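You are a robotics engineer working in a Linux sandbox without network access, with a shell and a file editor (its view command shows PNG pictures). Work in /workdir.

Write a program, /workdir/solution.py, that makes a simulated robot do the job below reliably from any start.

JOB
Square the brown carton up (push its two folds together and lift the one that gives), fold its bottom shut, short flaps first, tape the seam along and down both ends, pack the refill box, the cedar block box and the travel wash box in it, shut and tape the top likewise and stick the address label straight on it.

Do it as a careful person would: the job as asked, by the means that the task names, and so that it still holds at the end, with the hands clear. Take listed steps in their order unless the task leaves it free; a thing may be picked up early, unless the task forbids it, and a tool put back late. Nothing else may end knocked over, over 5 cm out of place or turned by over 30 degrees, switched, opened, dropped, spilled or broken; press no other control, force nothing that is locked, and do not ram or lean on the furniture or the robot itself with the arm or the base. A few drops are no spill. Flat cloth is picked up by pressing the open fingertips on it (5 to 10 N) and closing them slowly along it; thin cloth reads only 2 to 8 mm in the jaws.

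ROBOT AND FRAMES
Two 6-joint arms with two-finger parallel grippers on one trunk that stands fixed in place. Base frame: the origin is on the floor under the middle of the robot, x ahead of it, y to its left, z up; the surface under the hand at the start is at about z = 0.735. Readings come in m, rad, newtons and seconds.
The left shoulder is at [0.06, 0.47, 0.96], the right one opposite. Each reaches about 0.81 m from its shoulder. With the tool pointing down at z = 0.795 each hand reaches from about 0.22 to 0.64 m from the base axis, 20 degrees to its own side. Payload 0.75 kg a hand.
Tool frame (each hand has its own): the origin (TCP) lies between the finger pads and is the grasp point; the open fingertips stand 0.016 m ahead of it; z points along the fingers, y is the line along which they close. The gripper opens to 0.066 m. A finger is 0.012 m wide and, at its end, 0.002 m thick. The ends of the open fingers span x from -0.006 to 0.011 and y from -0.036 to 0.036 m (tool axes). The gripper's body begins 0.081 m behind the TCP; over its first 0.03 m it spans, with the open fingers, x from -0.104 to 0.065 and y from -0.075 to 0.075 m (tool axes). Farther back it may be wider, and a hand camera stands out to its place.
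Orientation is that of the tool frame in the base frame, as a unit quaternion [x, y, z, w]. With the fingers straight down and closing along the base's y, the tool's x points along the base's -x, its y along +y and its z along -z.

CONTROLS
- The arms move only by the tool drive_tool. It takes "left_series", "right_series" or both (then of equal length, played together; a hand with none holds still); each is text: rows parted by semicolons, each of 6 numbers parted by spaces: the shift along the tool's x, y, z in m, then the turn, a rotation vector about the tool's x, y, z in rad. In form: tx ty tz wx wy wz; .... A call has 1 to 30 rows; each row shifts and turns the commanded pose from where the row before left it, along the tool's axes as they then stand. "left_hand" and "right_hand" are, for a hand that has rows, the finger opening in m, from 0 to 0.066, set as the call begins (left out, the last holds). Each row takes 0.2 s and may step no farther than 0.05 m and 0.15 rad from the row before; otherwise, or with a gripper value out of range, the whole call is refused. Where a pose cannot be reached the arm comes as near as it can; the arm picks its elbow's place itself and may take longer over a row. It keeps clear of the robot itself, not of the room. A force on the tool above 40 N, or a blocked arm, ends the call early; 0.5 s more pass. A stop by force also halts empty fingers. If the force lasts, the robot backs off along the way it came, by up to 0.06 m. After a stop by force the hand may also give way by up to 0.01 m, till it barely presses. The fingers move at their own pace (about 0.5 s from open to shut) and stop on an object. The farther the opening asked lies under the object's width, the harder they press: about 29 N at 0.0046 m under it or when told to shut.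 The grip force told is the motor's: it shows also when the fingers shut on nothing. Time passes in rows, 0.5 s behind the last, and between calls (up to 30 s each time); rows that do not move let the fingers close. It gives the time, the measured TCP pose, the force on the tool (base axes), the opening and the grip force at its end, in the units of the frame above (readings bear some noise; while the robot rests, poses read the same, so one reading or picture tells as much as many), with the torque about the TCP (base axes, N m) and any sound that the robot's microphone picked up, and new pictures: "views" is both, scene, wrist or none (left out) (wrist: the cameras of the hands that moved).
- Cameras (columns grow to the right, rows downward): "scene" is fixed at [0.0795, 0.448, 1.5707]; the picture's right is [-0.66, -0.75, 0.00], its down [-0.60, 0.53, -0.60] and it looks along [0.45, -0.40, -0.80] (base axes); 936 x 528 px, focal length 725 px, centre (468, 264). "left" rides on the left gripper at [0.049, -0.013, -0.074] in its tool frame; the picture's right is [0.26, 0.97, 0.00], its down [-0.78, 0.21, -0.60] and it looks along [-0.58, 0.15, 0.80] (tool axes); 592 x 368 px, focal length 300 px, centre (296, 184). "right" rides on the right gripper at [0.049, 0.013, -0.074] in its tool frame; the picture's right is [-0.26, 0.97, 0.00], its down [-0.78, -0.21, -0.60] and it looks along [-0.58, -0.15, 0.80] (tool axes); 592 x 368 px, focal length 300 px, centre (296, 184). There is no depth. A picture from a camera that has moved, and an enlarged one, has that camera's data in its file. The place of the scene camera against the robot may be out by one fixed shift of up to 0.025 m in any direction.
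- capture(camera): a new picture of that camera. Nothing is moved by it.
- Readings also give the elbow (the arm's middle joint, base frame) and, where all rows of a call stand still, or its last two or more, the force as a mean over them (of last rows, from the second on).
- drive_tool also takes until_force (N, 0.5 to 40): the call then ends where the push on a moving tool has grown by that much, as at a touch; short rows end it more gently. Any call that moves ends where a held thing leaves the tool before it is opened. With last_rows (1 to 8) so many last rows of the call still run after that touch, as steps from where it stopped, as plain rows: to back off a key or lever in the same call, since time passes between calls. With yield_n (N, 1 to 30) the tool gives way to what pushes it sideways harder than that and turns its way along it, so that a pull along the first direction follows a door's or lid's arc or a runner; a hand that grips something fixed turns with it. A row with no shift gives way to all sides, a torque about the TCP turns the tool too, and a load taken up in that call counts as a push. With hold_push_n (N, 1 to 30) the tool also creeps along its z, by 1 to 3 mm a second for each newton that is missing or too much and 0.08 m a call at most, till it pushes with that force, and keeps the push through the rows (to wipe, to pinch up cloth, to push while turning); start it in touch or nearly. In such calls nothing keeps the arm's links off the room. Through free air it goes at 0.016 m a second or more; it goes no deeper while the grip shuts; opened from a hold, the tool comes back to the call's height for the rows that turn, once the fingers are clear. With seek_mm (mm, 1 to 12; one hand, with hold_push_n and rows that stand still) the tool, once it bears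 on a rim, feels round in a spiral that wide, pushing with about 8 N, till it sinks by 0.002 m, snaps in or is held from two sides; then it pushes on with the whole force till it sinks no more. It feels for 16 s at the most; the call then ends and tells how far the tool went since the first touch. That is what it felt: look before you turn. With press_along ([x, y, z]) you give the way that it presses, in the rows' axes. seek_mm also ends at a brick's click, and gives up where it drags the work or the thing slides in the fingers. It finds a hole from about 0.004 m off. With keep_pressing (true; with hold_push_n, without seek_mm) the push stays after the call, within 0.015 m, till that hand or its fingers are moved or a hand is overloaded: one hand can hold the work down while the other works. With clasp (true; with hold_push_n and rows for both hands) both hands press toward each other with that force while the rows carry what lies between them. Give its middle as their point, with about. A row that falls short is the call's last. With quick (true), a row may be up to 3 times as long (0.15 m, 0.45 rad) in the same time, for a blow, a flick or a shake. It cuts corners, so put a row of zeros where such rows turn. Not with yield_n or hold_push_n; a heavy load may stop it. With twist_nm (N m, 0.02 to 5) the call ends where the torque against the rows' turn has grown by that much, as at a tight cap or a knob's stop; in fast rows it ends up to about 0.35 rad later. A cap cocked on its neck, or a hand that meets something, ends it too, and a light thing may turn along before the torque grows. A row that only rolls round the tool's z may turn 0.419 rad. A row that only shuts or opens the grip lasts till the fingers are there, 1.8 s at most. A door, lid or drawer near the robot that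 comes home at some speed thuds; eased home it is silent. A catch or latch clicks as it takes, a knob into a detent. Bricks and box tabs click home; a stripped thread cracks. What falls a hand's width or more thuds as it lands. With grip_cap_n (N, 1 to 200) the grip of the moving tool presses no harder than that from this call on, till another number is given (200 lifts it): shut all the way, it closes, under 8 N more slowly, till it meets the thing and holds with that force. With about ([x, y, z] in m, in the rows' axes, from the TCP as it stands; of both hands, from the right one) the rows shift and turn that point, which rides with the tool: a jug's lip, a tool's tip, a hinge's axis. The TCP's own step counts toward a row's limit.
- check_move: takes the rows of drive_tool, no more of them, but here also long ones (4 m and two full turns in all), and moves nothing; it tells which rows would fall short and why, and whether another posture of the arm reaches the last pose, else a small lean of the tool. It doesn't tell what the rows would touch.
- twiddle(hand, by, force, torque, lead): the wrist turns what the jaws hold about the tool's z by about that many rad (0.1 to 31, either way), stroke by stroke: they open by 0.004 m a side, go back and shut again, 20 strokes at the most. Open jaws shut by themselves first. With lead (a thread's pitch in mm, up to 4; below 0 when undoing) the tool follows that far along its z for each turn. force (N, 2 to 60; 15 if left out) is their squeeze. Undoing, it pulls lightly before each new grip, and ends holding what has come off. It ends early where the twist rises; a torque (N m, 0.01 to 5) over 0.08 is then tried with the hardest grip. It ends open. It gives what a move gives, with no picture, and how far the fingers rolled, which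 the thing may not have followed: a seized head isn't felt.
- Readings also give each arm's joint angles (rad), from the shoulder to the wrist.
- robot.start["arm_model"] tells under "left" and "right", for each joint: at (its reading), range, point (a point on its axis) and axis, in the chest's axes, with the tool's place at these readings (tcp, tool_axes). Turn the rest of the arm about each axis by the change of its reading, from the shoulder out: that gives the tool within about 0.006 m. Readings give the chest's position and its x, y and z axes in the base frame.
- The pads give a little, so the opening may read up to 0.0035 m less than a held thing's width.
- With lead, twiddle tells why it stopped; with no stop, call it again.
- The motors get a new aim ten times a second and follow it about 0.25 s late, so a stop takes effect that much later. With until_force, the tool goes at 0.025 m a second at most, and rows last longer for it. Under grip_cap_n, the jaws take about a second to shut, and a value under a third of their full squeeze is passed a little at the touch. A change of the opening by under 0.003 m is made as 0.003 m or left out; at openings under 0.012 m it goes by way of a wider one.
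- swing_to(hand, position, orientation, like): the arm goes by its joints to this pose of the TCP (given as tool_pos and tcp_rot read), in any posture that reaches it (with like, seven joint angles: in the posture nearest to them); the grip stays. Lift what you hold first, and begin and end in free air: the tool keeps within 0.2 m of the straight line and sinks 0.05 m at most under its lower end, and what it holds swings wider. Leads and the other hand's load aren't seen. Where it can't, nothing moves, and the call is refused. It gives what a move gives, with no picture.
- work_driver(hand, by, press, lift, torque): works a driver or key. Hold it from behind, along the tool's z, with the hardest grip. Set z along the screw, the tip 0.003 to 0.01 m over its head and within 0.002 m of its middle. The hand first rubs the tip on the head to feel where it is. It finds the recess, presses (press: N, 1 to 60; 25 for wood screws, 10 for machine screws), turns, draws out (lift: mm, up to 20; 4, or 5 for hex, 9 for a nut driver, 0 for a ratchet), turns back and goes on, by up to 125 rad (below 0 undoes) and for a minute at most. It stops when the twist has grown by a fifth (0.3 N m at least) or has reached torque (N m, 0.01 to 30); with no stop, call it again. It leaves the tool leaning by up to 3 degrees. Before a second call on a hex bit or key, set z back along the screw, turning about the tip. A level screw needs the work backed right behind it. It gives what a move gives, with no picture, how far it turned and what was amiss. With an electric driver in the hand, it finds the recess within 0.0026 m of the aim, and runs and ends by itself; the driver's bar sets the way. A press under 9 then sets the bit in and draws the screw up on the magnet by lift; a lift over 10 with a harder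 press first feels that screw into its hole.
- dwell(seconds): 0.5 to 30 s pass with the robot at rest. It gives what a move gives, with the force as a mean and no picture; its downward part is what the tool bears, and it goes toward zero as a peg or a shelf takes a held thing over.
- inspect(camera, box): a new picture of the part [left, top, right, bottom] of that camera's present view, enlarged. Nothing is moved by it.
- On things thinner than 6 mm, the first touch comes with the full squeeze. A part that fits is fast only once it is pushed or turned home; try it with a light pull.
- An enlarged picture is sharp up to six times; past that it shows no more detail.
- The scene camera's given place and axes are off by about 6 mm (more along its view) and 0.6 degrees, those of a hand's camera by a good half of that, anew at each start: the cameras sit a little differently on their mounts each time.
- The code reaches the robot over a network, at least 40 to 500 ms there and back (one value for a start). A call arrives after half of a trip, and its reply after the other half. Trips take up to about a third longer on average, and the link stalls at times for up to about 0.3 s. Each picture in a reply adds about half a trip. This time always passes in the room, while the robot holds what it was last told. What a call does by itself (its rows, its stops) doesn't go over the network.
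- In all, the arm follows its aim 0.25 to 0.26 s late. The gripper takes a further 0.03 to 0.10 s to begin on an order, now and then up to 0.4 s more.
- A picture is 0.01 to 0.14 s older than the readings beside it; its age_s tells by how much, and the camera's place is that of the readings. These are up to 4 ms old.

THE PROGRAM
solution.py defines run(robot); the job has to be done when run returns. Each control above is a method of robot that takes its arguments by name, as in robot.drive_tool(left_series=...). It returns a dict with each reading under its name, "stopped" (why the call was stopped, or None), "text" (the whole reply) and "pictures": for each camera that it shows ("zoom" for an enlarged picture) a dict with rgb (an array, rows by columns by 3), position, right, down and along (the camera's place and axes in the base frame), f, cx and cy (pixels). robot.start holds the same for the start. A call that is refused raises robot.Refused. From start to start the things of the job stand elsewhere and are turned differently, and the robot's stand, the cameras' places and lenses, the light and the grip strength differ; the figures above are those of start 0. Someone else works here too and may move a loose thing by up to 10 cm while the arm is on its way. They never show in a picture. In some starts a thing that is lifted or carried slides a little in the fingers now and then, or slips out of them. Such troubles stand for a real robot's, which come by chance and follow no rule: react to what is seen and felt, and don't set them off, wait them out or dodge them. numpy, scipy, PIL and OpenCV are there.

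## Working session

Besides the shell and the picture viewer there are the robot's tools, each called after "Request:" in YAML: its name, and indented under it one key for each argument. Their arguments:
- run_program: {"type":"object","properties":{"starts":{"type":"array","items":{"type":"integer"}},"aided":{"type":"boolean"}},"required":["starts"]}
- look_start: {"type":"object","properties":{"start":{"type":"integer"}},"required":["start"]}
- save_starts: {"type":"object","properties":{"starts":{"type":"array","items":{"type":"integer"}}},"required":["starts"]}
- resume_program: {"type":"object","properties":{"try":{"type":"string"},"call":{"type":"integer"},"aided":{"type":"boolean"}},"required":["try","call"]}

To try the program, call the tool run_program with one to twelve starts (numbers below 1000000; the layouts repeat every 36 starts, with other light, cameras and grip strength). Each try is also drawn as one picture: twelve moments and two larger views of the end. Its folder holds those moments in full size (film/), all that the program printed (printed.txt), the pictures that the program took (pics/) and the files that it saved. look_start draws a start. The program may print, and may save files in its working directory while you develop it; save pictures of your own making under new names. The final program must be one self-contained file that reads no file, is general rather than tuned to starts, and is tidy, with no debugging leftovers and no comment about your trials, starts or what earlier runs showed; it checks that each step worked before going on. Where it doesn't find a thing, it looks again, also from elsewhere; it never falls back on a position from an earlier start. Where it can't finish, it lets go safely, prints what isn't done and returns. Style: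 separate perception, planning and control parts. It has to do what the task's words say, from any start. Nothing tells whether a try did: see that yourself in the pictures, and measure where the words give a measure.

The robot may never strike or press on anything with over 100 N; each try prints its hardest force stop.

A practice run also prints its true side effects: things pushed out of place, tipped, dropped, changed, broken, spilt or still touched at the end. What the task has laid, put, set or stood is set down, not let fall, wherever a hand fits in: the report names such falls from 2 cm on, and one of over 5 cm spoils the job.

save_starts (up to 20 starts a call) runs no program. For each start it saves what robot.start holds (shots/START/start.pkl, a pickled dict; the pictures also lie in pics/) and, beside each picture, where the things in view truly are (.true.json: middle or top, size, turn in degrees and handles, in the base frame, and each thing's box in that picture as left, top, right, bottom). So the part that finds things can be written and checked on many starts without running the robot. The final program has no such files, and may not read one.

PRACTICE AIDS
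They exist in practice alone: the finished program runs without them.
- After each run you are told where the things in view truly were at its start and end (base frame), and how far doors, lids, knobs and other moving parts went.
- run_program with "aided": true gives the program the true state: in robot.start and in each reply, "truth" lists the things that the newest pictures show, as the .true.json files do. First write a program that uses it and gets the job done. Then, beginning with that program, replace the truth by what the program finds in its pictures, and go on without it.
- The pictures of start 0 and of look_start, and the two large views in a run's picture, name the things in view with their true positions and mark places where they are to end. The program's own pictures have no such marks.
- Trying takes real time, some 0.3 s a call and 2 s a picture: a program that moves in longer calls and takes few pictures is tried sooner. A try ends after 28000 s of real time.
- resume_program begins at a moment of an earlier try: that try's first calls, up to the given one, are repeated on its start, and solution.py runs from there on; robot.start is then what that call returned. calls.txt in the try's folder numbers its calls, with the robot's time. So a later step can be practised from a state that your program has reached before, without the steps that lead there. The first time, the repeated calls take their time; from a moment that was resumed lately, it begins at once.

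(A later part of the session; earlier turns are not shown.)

```bash
cd /workdir && ls && wc -l src/*
```

```text
bak
build.py
dev
last.sh
pics
runs
shots
solution.py
src
start0
tmp
   172 src/a_base.py
   243 src/b_shapes.py
   545 src/c_vision.py
   152 src/d_plan.py
   346 src/e_poses.py
   388 src/f_control.py
   933 src/g_steps.py
   171 src/z_job.py
  2950 total
```

```bash
cd /workdir && grep -n "^class \|^def \|^    def " src/g_steps.py src/e_poses.py src/f_control.py src/z_job.py
```

```text
src/g_steps.py:12:class Workbench:
src/g_steps.py:15:    def __init__(self, robot):
src/g_steps.py:27:    def site(self, name="carton"):
src/g_steps.py:30:    def park(self, hand):
src/g_steps.py:33:    def approach(self, hand, name, pose_for, **options):
src/g_steps.py:49:    def flap_angle(self, side):
src/g_steps.py:53:    def expect_flaps(self, long, short, spread=0.08):
src/g_steps.py:60:    def expect_carton(self, stance, place, shear, flaps, spread):
src/g_steps.py:67:class Survey(Workbench):
src/g_steps.py:68:    def survey_views(self, distance):
src/g_steps.py:76:    def survey(self):
src/g_steps.py:97:class Handling(Workbench):
src/g_steps.py:100:    def holds(self, hand, width):
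src/g_steps.py:103:    def take_box(self, name, hand, end, grasp):
src/g_steps.py:138:    def move_box(self, name):
src/g_steps.py:148:    def set_down(self, hand, pose):
src/g_steps.py:161:    def gun_is_at(self, state, tolerance):
src/g_steps.py:165:    def take_gun(self):
src/g_steps.py:188:    def lay_gun(self, state):
src/g_steps.py:203:    def put_gun_back(self):
src/g_steps.py:208:    def make_room(self):
src/g_steps.py:223:class Erecting(Workbench):
src/g_steps.py:226:    def draw_carton_near(self):
src/g_steps.py:249:    def square_up(self):
src/g_steps.py:277:    def on_fold(self, site, hand):
src/g_steps.py:283:    def open_folds(self, site, height):
src/g_steps.py:311:    def work_folds(self, site, table):
src/g_steps.py:339:    def flap_hinge(self):
src/g_steps.py:344:    def stand_up(self):
src/g_steps.py:380:class Turning(Workbench):
src/g_steps.py:383:    def move_clasp(self, here, there, stops, force, **options):
src/g_steps.py:389:    def clasp_carton(self, height):
src/g_steps.py:401:    def release_clasp(self, here, there, height, turned):
src/g_steps.py:408:    def turn_over(self):
src/g_steps.py:428:    def work_spot(self):
src/g_steps.py:431:    def off_spot(self):
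src/g_steps.py:434:    def site_on_spot(self):
src/g_steps.py:439:    def centre_carton(self):
src/g_steps.py:455:    def draw_by_flap(self, there):
src/g_steps.py:473:    def carry_between_hands(self, there):
src/g_steps.py:480:class Folding(Turning):
src/g_steps.py:483:    def fold_short_flaps(self):
src/g_steps.py:491:    def push_short_flaps(self):
src/g_steps.py:511:    def crease_short_flaps(self):
src/g_steps.py:535:    def look_along_seam(self, hand):
src/g_steps.py:542:    def pinch_long_flap(self, side):
src/g_steps.py:562:    def crease_long_flap(self, side):
src/g_steps.py:590:    def fold_long_flaps(self):
src/g_steps.py:604:    def hold_long_flaps(self):
src/g_steps.py:620:class Taping(Handling, Folding):
src/g_steps.py:623:    def roller_place(self, site):
src/g_steps.py:627:    def roll_to(self, site, along, height, lean, roll=1.5, **options):
src/g_steps.py:632:    def roll_on_wall(self, site, along, *pose):
src/g_steps.py:641:    def roll_on_top(self, site, along, lean):
src/g_steps.py:647:    def steady_carton(self, site, across, force):
src/g_steps.py:653:    def lift_left_hand(self):
src/g_steps.py:657:    def fetch_gun(self):
src/g_steps.py:680:    def tape_far_end(self, site):
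src/g_steps.py:694:    def tape_seam(self, site):
src/g_steps.py:712:    def tape_near_end(self, site, edge, height):
src/g_steps.py:728:    def run_tape(self):
src/g_steps.py:740:    def taped_spots(self):
src/g_steps.py:757:    def is_taped(self):
src/g_steps.py:769:    def tape(self):
src/g_steps.py:782:class Filling(Handling, Folding):
src/g_steps.py:783:    def pack(self):
src/g_steps.py:797:    def put_in(self, name):
src/g_steps.py:833:    def is_packed(self, name):
src/g_steps.py:846:class Labelling(Workbench):
src/g_steps.py:847:    def take_label(self, hold):
src/g_steps.py:873:    def dab(self, site, along):
src/g_steps.py:878:    def lift_finger(self):
src/g_steps.py:882:    def lay_label(self, hold):
src/g_steps.py:903:    def stick_label(self):
src/g_steps.py:919:    def check_label(self):
src/e_poses.py:33:def chisel(inward, tilt, x_near, lean=0):
src/e_poses.py:39:def slanted(forward, lean):
src/e_poses.py:44:def backed_off(pose, distance):
src/e_poses.py:48:def box_pose(state, grasp):
src/e_poses.py:55:def gun_grasp(place, lean=35):
src/e_poses.py:62:def hang_grasp(gun, hold, raised=0):
src/e_poses.py:69:def label_grasp(place, hold, depth, height):
src/e_poses.py:76:class Site:
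src/e_poses.py:79:    def __init__(self, state, stance="lying"):
src/e_poses.py:87:    def at(self, along, across, height):
src/e_poses.py:90:    def local(self, point):
src/e_poses.py:93:    def area(self, along, across):
src/e_poses.py:96:    def solid(self):
src/e_poses.py:101:    def toward(self, other, share):
src/e_poses.py:104:    def drag_finger(self, hand, height):
src/e_poses.py:109:    def fold_finger(self, hand, along, height, tilt=25):
src/e_poses.py:115:    def flap_pinch(self, hinge, pitch, lean=28):
src/e_poses.py:120:    def short_flap_pad(self, hand, angle, radius, gap, tilt, opening):
src/e_poses.py:127:    def over_end(self, hand, tilt):
src/e_poses.py:130:    def astride_end(self, hand, inset, height):
src/e_poses.py:135:    def end_pinch(self, side, angle):
src/e_poses.py:141:    def long_flap_press(self, side, angle, height=0.0):
src/e_poses.py:148:    def astride_seam(self, along, across, height, lean=35):
src/e_poses.py:152:    def side_hold(self, along, across, height):
src/e_poses.py:156:    def roller(self, gun, along, height, lean, roll=0):
src/e_poses.py:162:    def clasp(self, hand, height, turned, gap=0.0):
src/e_poses.py:169:    def inside(self, slew, lean, along, height):
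src/e_poses.py:174:    def label_hold(self, hold, along, height):
src/e_poses.py:180:class Layout:
src/e_poses.py:183:    def __init__(self, world, planner):
src/e_poses.py:186:    def others(self, *names):
src/e_poses.py:189:    def gun_place(self, home):
src/e_poses.py:206:    def can_take_gun(self):
src/e_poses.py:213:    def hang_holds(self, place):
src/e_poses.py:233:    def toppling(self):
src/e_poses.py:247:    def label_hold(self):
src/e_poses.py:263:    def flat_place(self):
src/e_poses.py:278:    def work_areas(self):
src/e_poses.py:289:    def in_the_way(self, name):
src/e_poses.py:293:    def box_holds(self, hand, state, grasps, obstacles):
src/e_poses.py:303:    def packing_obstacles(self, name):
src/e_poses.py:308:    def packing_hold(self, name):
src/e_poses.py:312:    def box_move(self, name):
src/e_poses.py:324:    def box_place(self, name, hand, state, grasp):
src/f_control.py:12:def between(first, second, share):
src/f_control.py:17:def step_count(first, second, shift, angle):
src/f_control.py:22:class Arm:
src/f_control.py:25:    def __init__(self, hand, world, reading):
src/f_control.py:32:    def carry(self, name, balls=(), payload=NO_PAYLOAD):
src/f_control.py:38:    def read(self, reading):
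src/f_control.py:48:    def joints(self):
src/f_control.py:52:    def aimed_joints(self):
src/f_control.py:56:    def pose(self):
src/f_control.py:60:    def aim(self):
src/f_control.py:64:    def tips(self):
src/f_control.py:68:    def push(self):
src/f_control.py:75:    def motors_for(self, joints):
src/f_control.py:78:    def command_for(self, goal, way, force):
src/f_control.py:90:    def plan(self, goals, force):
src/f_control.py:100:    def stopped(self, on_line=None):
src/f_control.py:112:class Control:
src/f_control.py:113:    def __init__(self, robot, world):
src/f_control.py:119:    def call(self, tool, **arguments):
src/f_control.py:131:    def view(self, picture, camera):
src/f_control.py:135:    def capture(self, camera):
src/f_control.py:138:    def get_in_step(self, hand):
src/f_control.py:148:    def play(self, goals, grip=None, force=None, **options):
src/f_control.py:187:    def check_hold(self, arm, in_doubt):
src/f_control.py:200:    def move_both(self, paths, speed=0.03, turning=0.12, hold=0, **options):
src/f_control.py:219:    def move(self, hand, path, grip=None, force=None, **options):
src/f_control.py:223:    def shift(self, hand, shift, **options):
src/f_control.py:226:    def stay(self, hands, rows, **options):
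src/f_control.py:230:    def grip(self, hand, opening, rows=4, most=200):
src/f_control.py:234:    def settle(self, *hands, tolerance=0.0015):
src/f_control.py:246:    def touch_down(self, hands, most=0.026):
src/f_control.py:262:    def lower_onto(self, hand, pose):
src/f_control.py:274:    def travel(self, hand, target, grip=None, ignore=(), flipped=False):
src/f_control.py:302:class Eyes:
src/f_control.py:305:    def __init__(self, control):
src/f_control.py:309:    def examine(self, view, names, **options):
src/f_control.py:314:    def zoom(self, points):
src/f_control.py:324:    def glance(self, hand, name):
src/f_control.py:329:    def look(self, hand, points, roam=0.0, distance=0.3, side=ZERO):
src/f_control.py:344:    def locate(self, name, hand):
src/f_control.py:356:    def search(self, name):
src/z_job.py:1:class Recovering(Taping, Filling):
src/z_job.py:4:    def withdraw(self):
src/z_job.py:12:    def back_out(self, hand):
src/z_job.py:20:    def put_back(self, hand):
src/z_job.py:29:    def look_again(self):
src/z_job.py:43:    def find_fallen(self, name):
src/z_job.py:51:    def restore_gun(self):
src/z_job.py:72:    def topple_gun(self):
src/z_job.py:79:    def rehang_gun(self, place):
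src/z_job.py:107:    def lay_hanging_gun(self, gun, hold):
src/z_job.py:123:class Job(Survey, Erecting, Labelling, Recovering):
src/z_job.py:126:    def steps(self):
src/z_job.py:142:    def clear_hands(self):
src/z_job.py:146:    def attempt(self, step):
src/z_job.py:163:def run(robot):
```

```bash
cd /workdir && sed -n 1,66p src/g_steps.py && sed -n 97,222p src/g_steps.py && sed -n 588,782p src/g_steps.py
```

```text
# ----------------------------------------------------------------------------
# The job
# ----------------------------------------------------------------------------
SURVEY_SPOTS = {"right": [(0.42, -0.4), (0.56, -0.3), (0.42, -0.08), (0.5, -0.25), (0.55, -0.05)],
                "left": [(0.42, 0.3), (0.55, 0.15), (0.4, 0.05), (0.55, 0.33), (0.55, 0.0)]}
# Heights over the table at which the left and the right fingertip are tried on the folds.
FOLD_HEIGHTS = [(0.0022, 0.0087), (0.0022, 0.0072), (0.0037, 0.0087), (0.0022, 0.0102), (0.001, 0.0072),
                (0.0037, 0.0072), (0.001, 0.0087), (0.0037, 0.0102)]
GENTLE_GRIP = 14


class Workbench:
    """What all steps share: the robot, the estimate of the things, and the plainest moves."""

    def __init__(self, robot):
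        self.world = World()
        self.estimate = self.world.estimate
        self.control = Control(robot, self.world)
        self.arms, self.planner = self.control.arms, self.control.planner
        self.eyes = Eyes(self.control)
        self.layout = Layout(self.world, self.planner)
        self.gun_home, self.gun_in_hand, self.gun_hung_from = None, GUN_IN_HAND, None
        self.packed, self.packed_anyhow = set(), False
        self.label_hold, self.label_laid = None, False
        self.stroked, self.joined = set(), set()

    def site(self, name="carton"):
        return Site(self.estimate[name], self.world.carton.stance)

    def park(self, hand):
        self.control.travel(hand, PARKED[hand])

    def approach(self, hand, name, pose_for, **options):
        """Brings a hand to a pose that goes by a thing, and looks from there whether the thing is still in place."""
        doubted = False
        for _ in range(5):
            wanted = pose_for()
            self.control.travel(hand, wanted, **options)
            self.control.stay([hand], 1)
            if not (self.eyes.glance(hand, name) or doubted):
                self.eyes.locate(name, hand)
                doubted = np.linalg.norm(pose_for().p - wanted.p) < 0.015
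            elif step_count(wanted, pose_for(), 0.02, 0.15) == 1:
                self.control.move(hand, pose_for())
                self.control.settle(hand)
                return
        raise Failed(f"the {name} does not stay in one place")

    def flap_angle(self, side):
        """How far the front (-1) or the back (1) long flap is folded in."""
        return max(np.degrees(self.estimate["carton"][5 + side]), 0)

    def expect_flaps(self, long, short, spread=0.08):
        """Takes up how the upper flaps now stand, and that the work may have nudged the carton."""
        flaps = np.radians([long[0], short, long[1], short])
        shear_spread = max(self.estimate.spread("carton")[3], 0.04)
        self.estimate.set("carton", np.r_[self.estimate["carton"][:4], flaps],
                          np.r_[0.006, 0.006, 0.03, shear_spread, np.where(flaps > 0.1, spread, 0.02)])

    def expect_carton(self, stance, place, shear, flaps, spread):
        self.world.carton.stance = stance
        self.estimate.set("carton", np.r_[place, np.radians(np.r_[shear, flaps])],
                          np.r_[spread, spread, 5 * spread, 0.07, np.full(4, 0.01)])
        self.world.known.add("carton")


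class Handling(Workbench):
    """Taking up and setting down the boxes and the gun."""

    def holds(self, hand, width):
        return abs(self.arms[hand].opening - width + 0.001) < 0.005

    def take_box(self, name, hand, end, grasp):
        """Takes a box and lifts it a little; tells whether it is in the hand."""
        arm, control, size = self.arms[hand], self.control, BOX_SIZES[name]

        def state():
            return np.r_[self.estimate[name][:2], end[2] + wrap(self.estimate[name][2] - end[2], np.pi)]

        control.travel(hand, shifted(box_pose(end, grasp), 0.06 * Z), grip=WIDE_OPEN)
        control.stay([hand], 1)
        if not self.eyes.glance(hand, name):
            self.eyes.locate(name, hand)
            control.travel(hand, shifted(box_pose(end, grasp), 0.06 * Z))
        if np.linalg.norm(vec(1, 1, 0.1) * (state() - end)) > 0.015:
            return False
        pose = box_pose(state(), grasp)
        control.move(hand, shifted(pose, 0.04 * Z))
        control.settle(hand)
        if control.move(hand, pose, speed=0.015):
            control.settle(hand)
            control.grip(hand, 0, 8, GENTLE_GRIP)
        dev("box", name, grasp, arm.opening, arm.squeeze, arm.pose.p - pose.p)
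        if not any(self.holds(hand, width) for width in size[1:]):
            control.grip(hand, WIDE_OPEN)
            control.move(hand, shifted(pose, 0.07 * Z))
            self.estimate.loosen(name, [0.015, 0.015, 0.3])
            self.eyes.locate(name, hand)
            return False
        box = self.world.things[name]
        middle, forward = vec(*state()[:2], TABLE + box.height), heading(state()[2])
        self.world.things[name] = box.resting(int(np.argmin(np.abs(size[1:] - 0.001 - arm.opening))))
        arm.carry(name, [np.r_[(middle + side * (size[0] / 2 - 0.025) * forward - pose.p) @ pose.R, 0.033]
                         for side in (-1, 0, 1)])
        control.move(hand, shifted(pose, 0.06 * Z), speed=0.015)
        return True

    def move_box(self, name):
        """Carries a box to a free place; it may also find it elsewhere than it was thought to be."""
        hand, end, grasp, place = self.layout.box_move(name)
        if not self.take_box(name, hand, end, grasp):
            return
        self.estimate.set(name, place, [0.005, 0.005, 0.06])
        self.set_down(hand, box_pose(place, grasp._replace(rise=0)))
        if hand == "right":
            self.park(hand)

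    def set_down(self, hand, pose):
        """Lets go of what the hand holds at a pose, and looks where it then lies."""
        control, name = self.control, self.arms[hand].cargo
        control.travel(hand, shifted(pose, 0.06 * Z))
        control.settle(hand)
        control.move(hand, shifted(pose, -0.001 * Z), speed=0.012)
        self.arms[hand].carry(None)
        self.world.known.add(name)
        control.grip(hand, WIDE_OPEN, 3)
        control.move(hand, shifted(backed_off(pose, 0.05), 0.01 * Z), hold=1)
        if not self.eyes.glance(hand, name):
            self.eyes.locate(name, hand)

    def gun_is_at(self, state, tolerance):
        error = self.estimate["gun"] - state
        return np.hypot(np.hypot(*error[:2]), 0.1 * wrap(error[2])) < tolerance

    def take_gun(self):
        """Takes the gun by its handle and lifts it a little. Where someone has moved it to is its new home."""
        arm, control = self.arms["right"], self.control
        for attempt in range(4):
            expected = self.estimate["gun"]
            self.approach("right", "gun", lambda: shifted(gun_grasp(self.world.place("gun")), 0.06 * Z), grip=0.055)
            if not attempt and not self.gun_is_at(expected, 0.03):
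                self.gun_home = self.estimate["gun"]
            pose = gun_grasp(self.world.place("gun"))
            if control.move("right", pose, speed=0.02):
                control.settle("right")
                control.grip("right", 0, 5)
            dev("gun", arm.opening, arm.pose.p - pose.p)
            if self.holds("right", GUN_HANDLE):
                arm.carry("gun", GUN_BALLS, GUN_PAYLOAD)
                self.gun_hung_from = None
                control.move("right", shifted(pose, 0.05 * Z), speed=0.02)
                return
            control.grip("right", 0.055)
            control.move("right", shifted(pose, 0.06 * Z))
            self.estimate.loosen("gun", [0.01, 0.01, 0.1])
        raise Failed("the tape gun could not be taken")

    def lay_gun(self, state):
        """Lowers the gun from over its place and lets go of it."""
        arm, control = self.arms["right"], self.control
        pose = gun_grasp(self.world.things["gun"].pose(state))
        control.move("right", shifted(pose, 0.05 * Z), speed=0.02)
        control.settle("right")
        arm.payload = GUN_PAYLOAD._replace(weight=2)
        control.move("right", pose, speed=0.008)
        arm.carry(None)
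        control.grip("right", 0.055)
        self.estimate.set("gun", state, [0.008, 0.008, 0.06])
        self.world.known.add("gun")
        control.move("right", shifted(pose, 0.06 * Z), hold=1)
        self.eyes.locate("gun", "right")

    def put_gun_back(self):
        place = self.layout.gun_place(self.gun_home)
        self.control.travel("right", shifted(gun_grasp(self.world.things["gun"].pose(place)), 0.22 * Z - 0.03 * Y))
        self.lay_gun(place)

    def make_room(self):
        """Clears the places where the carton is going to be worked on."""
        place = self.layout.gun_place(self.gun_home)
        if np.linalg.norm(place - self.gun_home) > 1e-3 and not self.gun_is_at(place, 0.008):
            self.take_gun()
            self.lay_gun(self.layout.gun_place(self.gun_home))
            self.park("right")
        for _ in range(10):
            names = [name for name in BOX_SIZES if self.layout.in_the_way(name) or not self.layout.packing_hold(name)]
            if not names:
                return
            self.move_box(min(names, key=lambda name: np.linalg.norm(self.world.place(name).p - SHOULDER["left"])))
        raise Failed("the boxes could not be moved out of the way")


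        dev("rest", truth=True)

    def fold_long_flaps(self):
        """Creases the long flaps until both stay half shut, from where one hand can press them down together."""
        self.centre_carton()
        for _ in range(3):
            sides = [side for side in (-1, 1) if self.flap_angle(side) < 45]
            if not sides:
                return
            for side in sides:
                self.crease_long_flap(side)
            self.eyes.locate("carton", "right")
            self.park("right")
            self.approach("left", "carton", lambda: self.site().astride_seam(-0.01, 0, 0.08, 25), grip=0.055)
        raise Failed("the long flaps do not stay half shut")

    def hold_long_flaps(self):
        """Presses both long flaps shut with the left hand; they are half shut unless tape has joined them."""
        control = self.control
        self.approach("left", "carton", lambda: self.site().astride_seam(-0.01, 0, 0.08, 25), grip=0.055)
        site, joined = self.site_on_spot(), self.world.carton.stance in self.joined
        control.move("left", site.astride_seam(-0.01, 0, 0.05, 25))
        control.settle("left")
        control.move("left", site.astride_seam(-0.01, 0, 0.001, 25), speed=0.006, force=-20 * Z, hold=2)
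        self.expect_flaps((89, 89), 91, 0.02)
        view = control.capture("left")
        self.eyes.examine(view, ["carton"])
        dev("held", site.local(self.arms["left"].tips) - site.top * Z, site.local(self.site().centre), truth=True)
        if not (joined or self.world.seam_is_shut(view)) or np.linalg.norm(self.site().centre - site.centre) > 0.013:
            raise Failed("the long flaps did not go down together")


class Taping(Handling, Folding):
    """Runs the tape gun up the far end, along the seam and down the near end."""

    def roller_place(self, site):
        gun = compose(self.arms["right"].pose, self.gun_in_hand)
        return site.local(gun.p + gun.R @ GUN_ROLLER) - site.top * Z

    def roll_to(self, site, along, height, lean, roll=1.5, **options):
        self.control.move("right", site.roller(self.gun_in_hand, along, height, lean, roll),
                          **{"speed": 0.008, "turning": 0.06, **options})
        dev("  roll", "%.0f %.0f %.0f" % (1000 * along, 1000 * height, lean), (1000 * self.roller_place(site)).round().astype(int), "P", site.local(site.centre + self.arms["right"].push).round().astype(int), "rips", self.control.sounds.count("rip"), "w", self.arms["right"].opening, "%.0f" % self.arms["right"].squeeze, gun_truth(site))

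    def roll_on_wall(self, site, along, *pose):
        """Rolls to a height on an end wall and presses hard enough for the tape; gives the aim along the carton."""
        inward = -np.sign(along)
        self.roll_to(site, along, *pose)
        while inward * self.arms["right"].push @ site.along < 5.2 and abs(along) > 0.06:
            along += 0.008 * inward
            self.roll_to(site, along, *pose)
        return along

    def roll_on_top(self, site, along, lean):
        """Rolls along the top, aimed just under where the roller bears; gives how far it has sunk."""
        before = self.roller_place(site)[2]
        self.roll_to(site, along, np.clip(before - 0.003, -0.015, 0.025), lean, force=-7 * Z)
        return before - self.roller_place(site)[2]

    def steady_carton(self, site, across, force):
        self.control.move("left", site.side_hold(0.025, across, 0.02))
        self.control.settle("left")
        self.control.move("left", site.side_hold(0.025, across, 0.004), speed=0.01)
        self.control.stay(["left"], 3, force={"left": -force * Z})

    def lift_left_hand(self):
        self.control.stay(["left"], 2, force={"left": NO_FORCE})
        self.control.shift("left", 0.025 * Z, speed=0.015)

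    def fetch_gun(self):
        """Takes the gun, lets it sag to its stop in the jaws, and shows it to the left hand's camera."""
        control, arm, site = self.control, self.arms["right"], self.site()
        self.take_gun()
        control.shift("right", 0.04 * Z)
        control.grip("right", 0, 5, GENTLE_GRIP)
        control.grip("right", 0, 3)
        control.shift("right", 0.16 * Z - 0.04 * Y)
        control.travel("right", site.roller(GUN_IN_HAND, 0.165, 0.05, 18, 3))
        self.estimate.set("held gun", 0, HeldGun.SPREAD)
        gun, sightings = compose(arm.pose, GUN_IN_HAND), 0
        points = np.vstack([gun.p + block(vec(0.18, 0.08, 0.1), 0.07 * X) @ gun.R.T,
                            site.area((0.05,), (-0.075, 0.075)) + site.top * Z])
        for slew in (0, 40, 15, 55):
            view = self.eyes.look("left", points, distance=0.27, side=swing(swing(-site.along, site.across, slew), Z, 25))
            self.eyes.examine(view, ["carton"])
            sightings += self.world.find_held_gun(view, arm.pose)
            dev_seen(self.world, view, ["held gun"], ["held gun"])
            dev("held gun", sightings, self.estimate["held gun"], self.estimate.spread("held gun"))
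            if sightings == 2:
                break
        self.gun_in_hand = self.world.things["held gun"].in_hand(self.estimate["held gun"])

    def tape_far_end(self, site):
        """Starts the tape on the far wall and rolls up over the edge."""
        self.roll_to(site, 0.155, 0.045, 18, 3)
        self.control.settle("right")
        self.roll_to(site, 0.15, -0.03, 32, speed=0.02)
        along = 0.094
        for height in (-0.03, -0.018, -0.006):
            along = self.roll_on_wall(site, along, height, 39)
        for height in np.arange(0.002, 0.06, 0.005):
            self.roll_to(site, along, height, 39)
            if height > 0.01 and self.roller_place(site)[0] < along + 0.01:
                break
        self.roll_to(site, 0.08, height, 14)

    def tape_seam(self, site):
        """Rolls along the seam until the roller drops off the near edge; gives where that is."""
        self.roll_to(site, 0.08, 0.009, 14, speed=0.005)
        for along in (0.08, 0.08, 0.07, 0.058, 0.045):
            self.roll_on_top(site, along, 13)
        self.lift_left_hand()
        self.control.move("left", site.astride_seam(-0.055, 0.01, 0.05))
        self.control.travel("left", site.side_hold(-0.04, 0.085, 0.045))
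        self.steady_carton(site, 0.058, 15)
        for along, lean in ((0.02, 5), (-0.005, -5), (-0.03, -15), (-0.055, -25), (-0.075, -33)):
            self.roll_on_top(site, along, lean)
        top = self.roller_place(site)[2]
        for along in np.arange(-0.083, -0.16, -0.008):
            self.roll_to(site, along, top - 0.003, -33)
            if self.roller_place(site)[2] < top - 0.007:
                break
        return along - 0.008, top - 0.018

    def tape_near_end(self, site, edge, height):
        """Rolls down the near wall, and tips the gun and draws it off so that its blade cuts the tape."""
        self.roll_to(site, edge, height, -48, 7, force=NO_FORCE)
        self.lift_left_hand()
        self.steady_carton(site, 0, 22)
        self.roll_to(site, edge, height, -68, 11)
        along = edge + 0.03
        for drop in (0, 0.012, 0.024, 0.036):
            along = self.roll_on_wall(site, along, height - drop, -68, 11)
        cuts, height = self.control.sounds.count("snap"), height - 0.036
        for along, lean in ((along, -56), (along, -48), (along, -40), (-0.14, -35), (-0.175, -30)):
            if self.control.sounds.count("snap") == cuts:
                self.roll_to(site, along, height, lean, 9, speed=0.012)
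        self.control.move("right", [site.roller(self.gun_in_hand, *stop) for stop in (
            (min(along, -0.15), height + 0.01, -38, 9), (-0.17, 0.04, -30, 10), (-0.12, 0.11, -20, 12))], speed=0.02)

    def run_tape(self):
        """One stroke with the gun, which is then laid back."""
        control, site = self.control, self.site()
        control.sounds.clear()
        self.stroked.add(site.stance)
        self.tape_far_end(site)
        self.tape_near_end(site, *self.tape_seam(site))
        dev("tape", control.sounds.count("rip"), control.sounds.count("snap"), truth=True)
        self.lift_left_hand()
        control.shift("left", 0.07 * Z + 0.08 * unit(flat(SHOULDER["left"] - site.centre)))
        self.put_gun_back()

    def taped_spots(self):
        """Looks at the carton from both ends, and tells for each spot of the seam and the ends whether tape shows."""
        taped = np.zeros(len(TAPE_SPOTS), bool)
        for hand in 2 * HANDS[::-1]:
            self.park(OTHER[hand])
            self.expect_flaps((80, 80), 91, 0.3)
            self.eyes.locate("carton", hand)
            view = self.look_along_seam(hand)
            self.expect_flaps((80, 80), 91, 0.3)
            self.eyes.examine(view, ["carton"])
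            contrast = self.world.tape_contrast(view)
            dev("taped", self.flap_angle(-1), self.flap_angle(1), [int(1000 * contrast.get(spot, -0.009)) for spot in range(13)])
            taped[[spot for spot in contrast if contrast[spot] > 0.06]] = True
            if taped.all():
                break
        return taped

    def is_taped(self):
        """Tells whether tape shows all along the seam and on both ends, and takes up how the flaps stand."""
        taped = self.taped_spots()
        if taped[1:-1].sum() > 4:
            self.joined.add(self.world.carton.stance)
            self.expect_flaps((90, 90), 91, 0.02)
        else:
            self.expect_flaps((54, 54), 91, 0.15)
        if not taped.all():
            self.eyes.locate("carton", "left")
        return taped.all()

    def tape(self):
        if self.world.carton.stance in self.stroked and self.is_taped():
            return
        for _ in range(3):
            self.fold_long_flaps()
            self.fetch_gun()
            self.hold_long_flaps()
            self.run_tape()
            if self.is_taped():
                return
        raise Failed("the tape does not stick all along the seam")


class Filling(Handling, Folding):
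```

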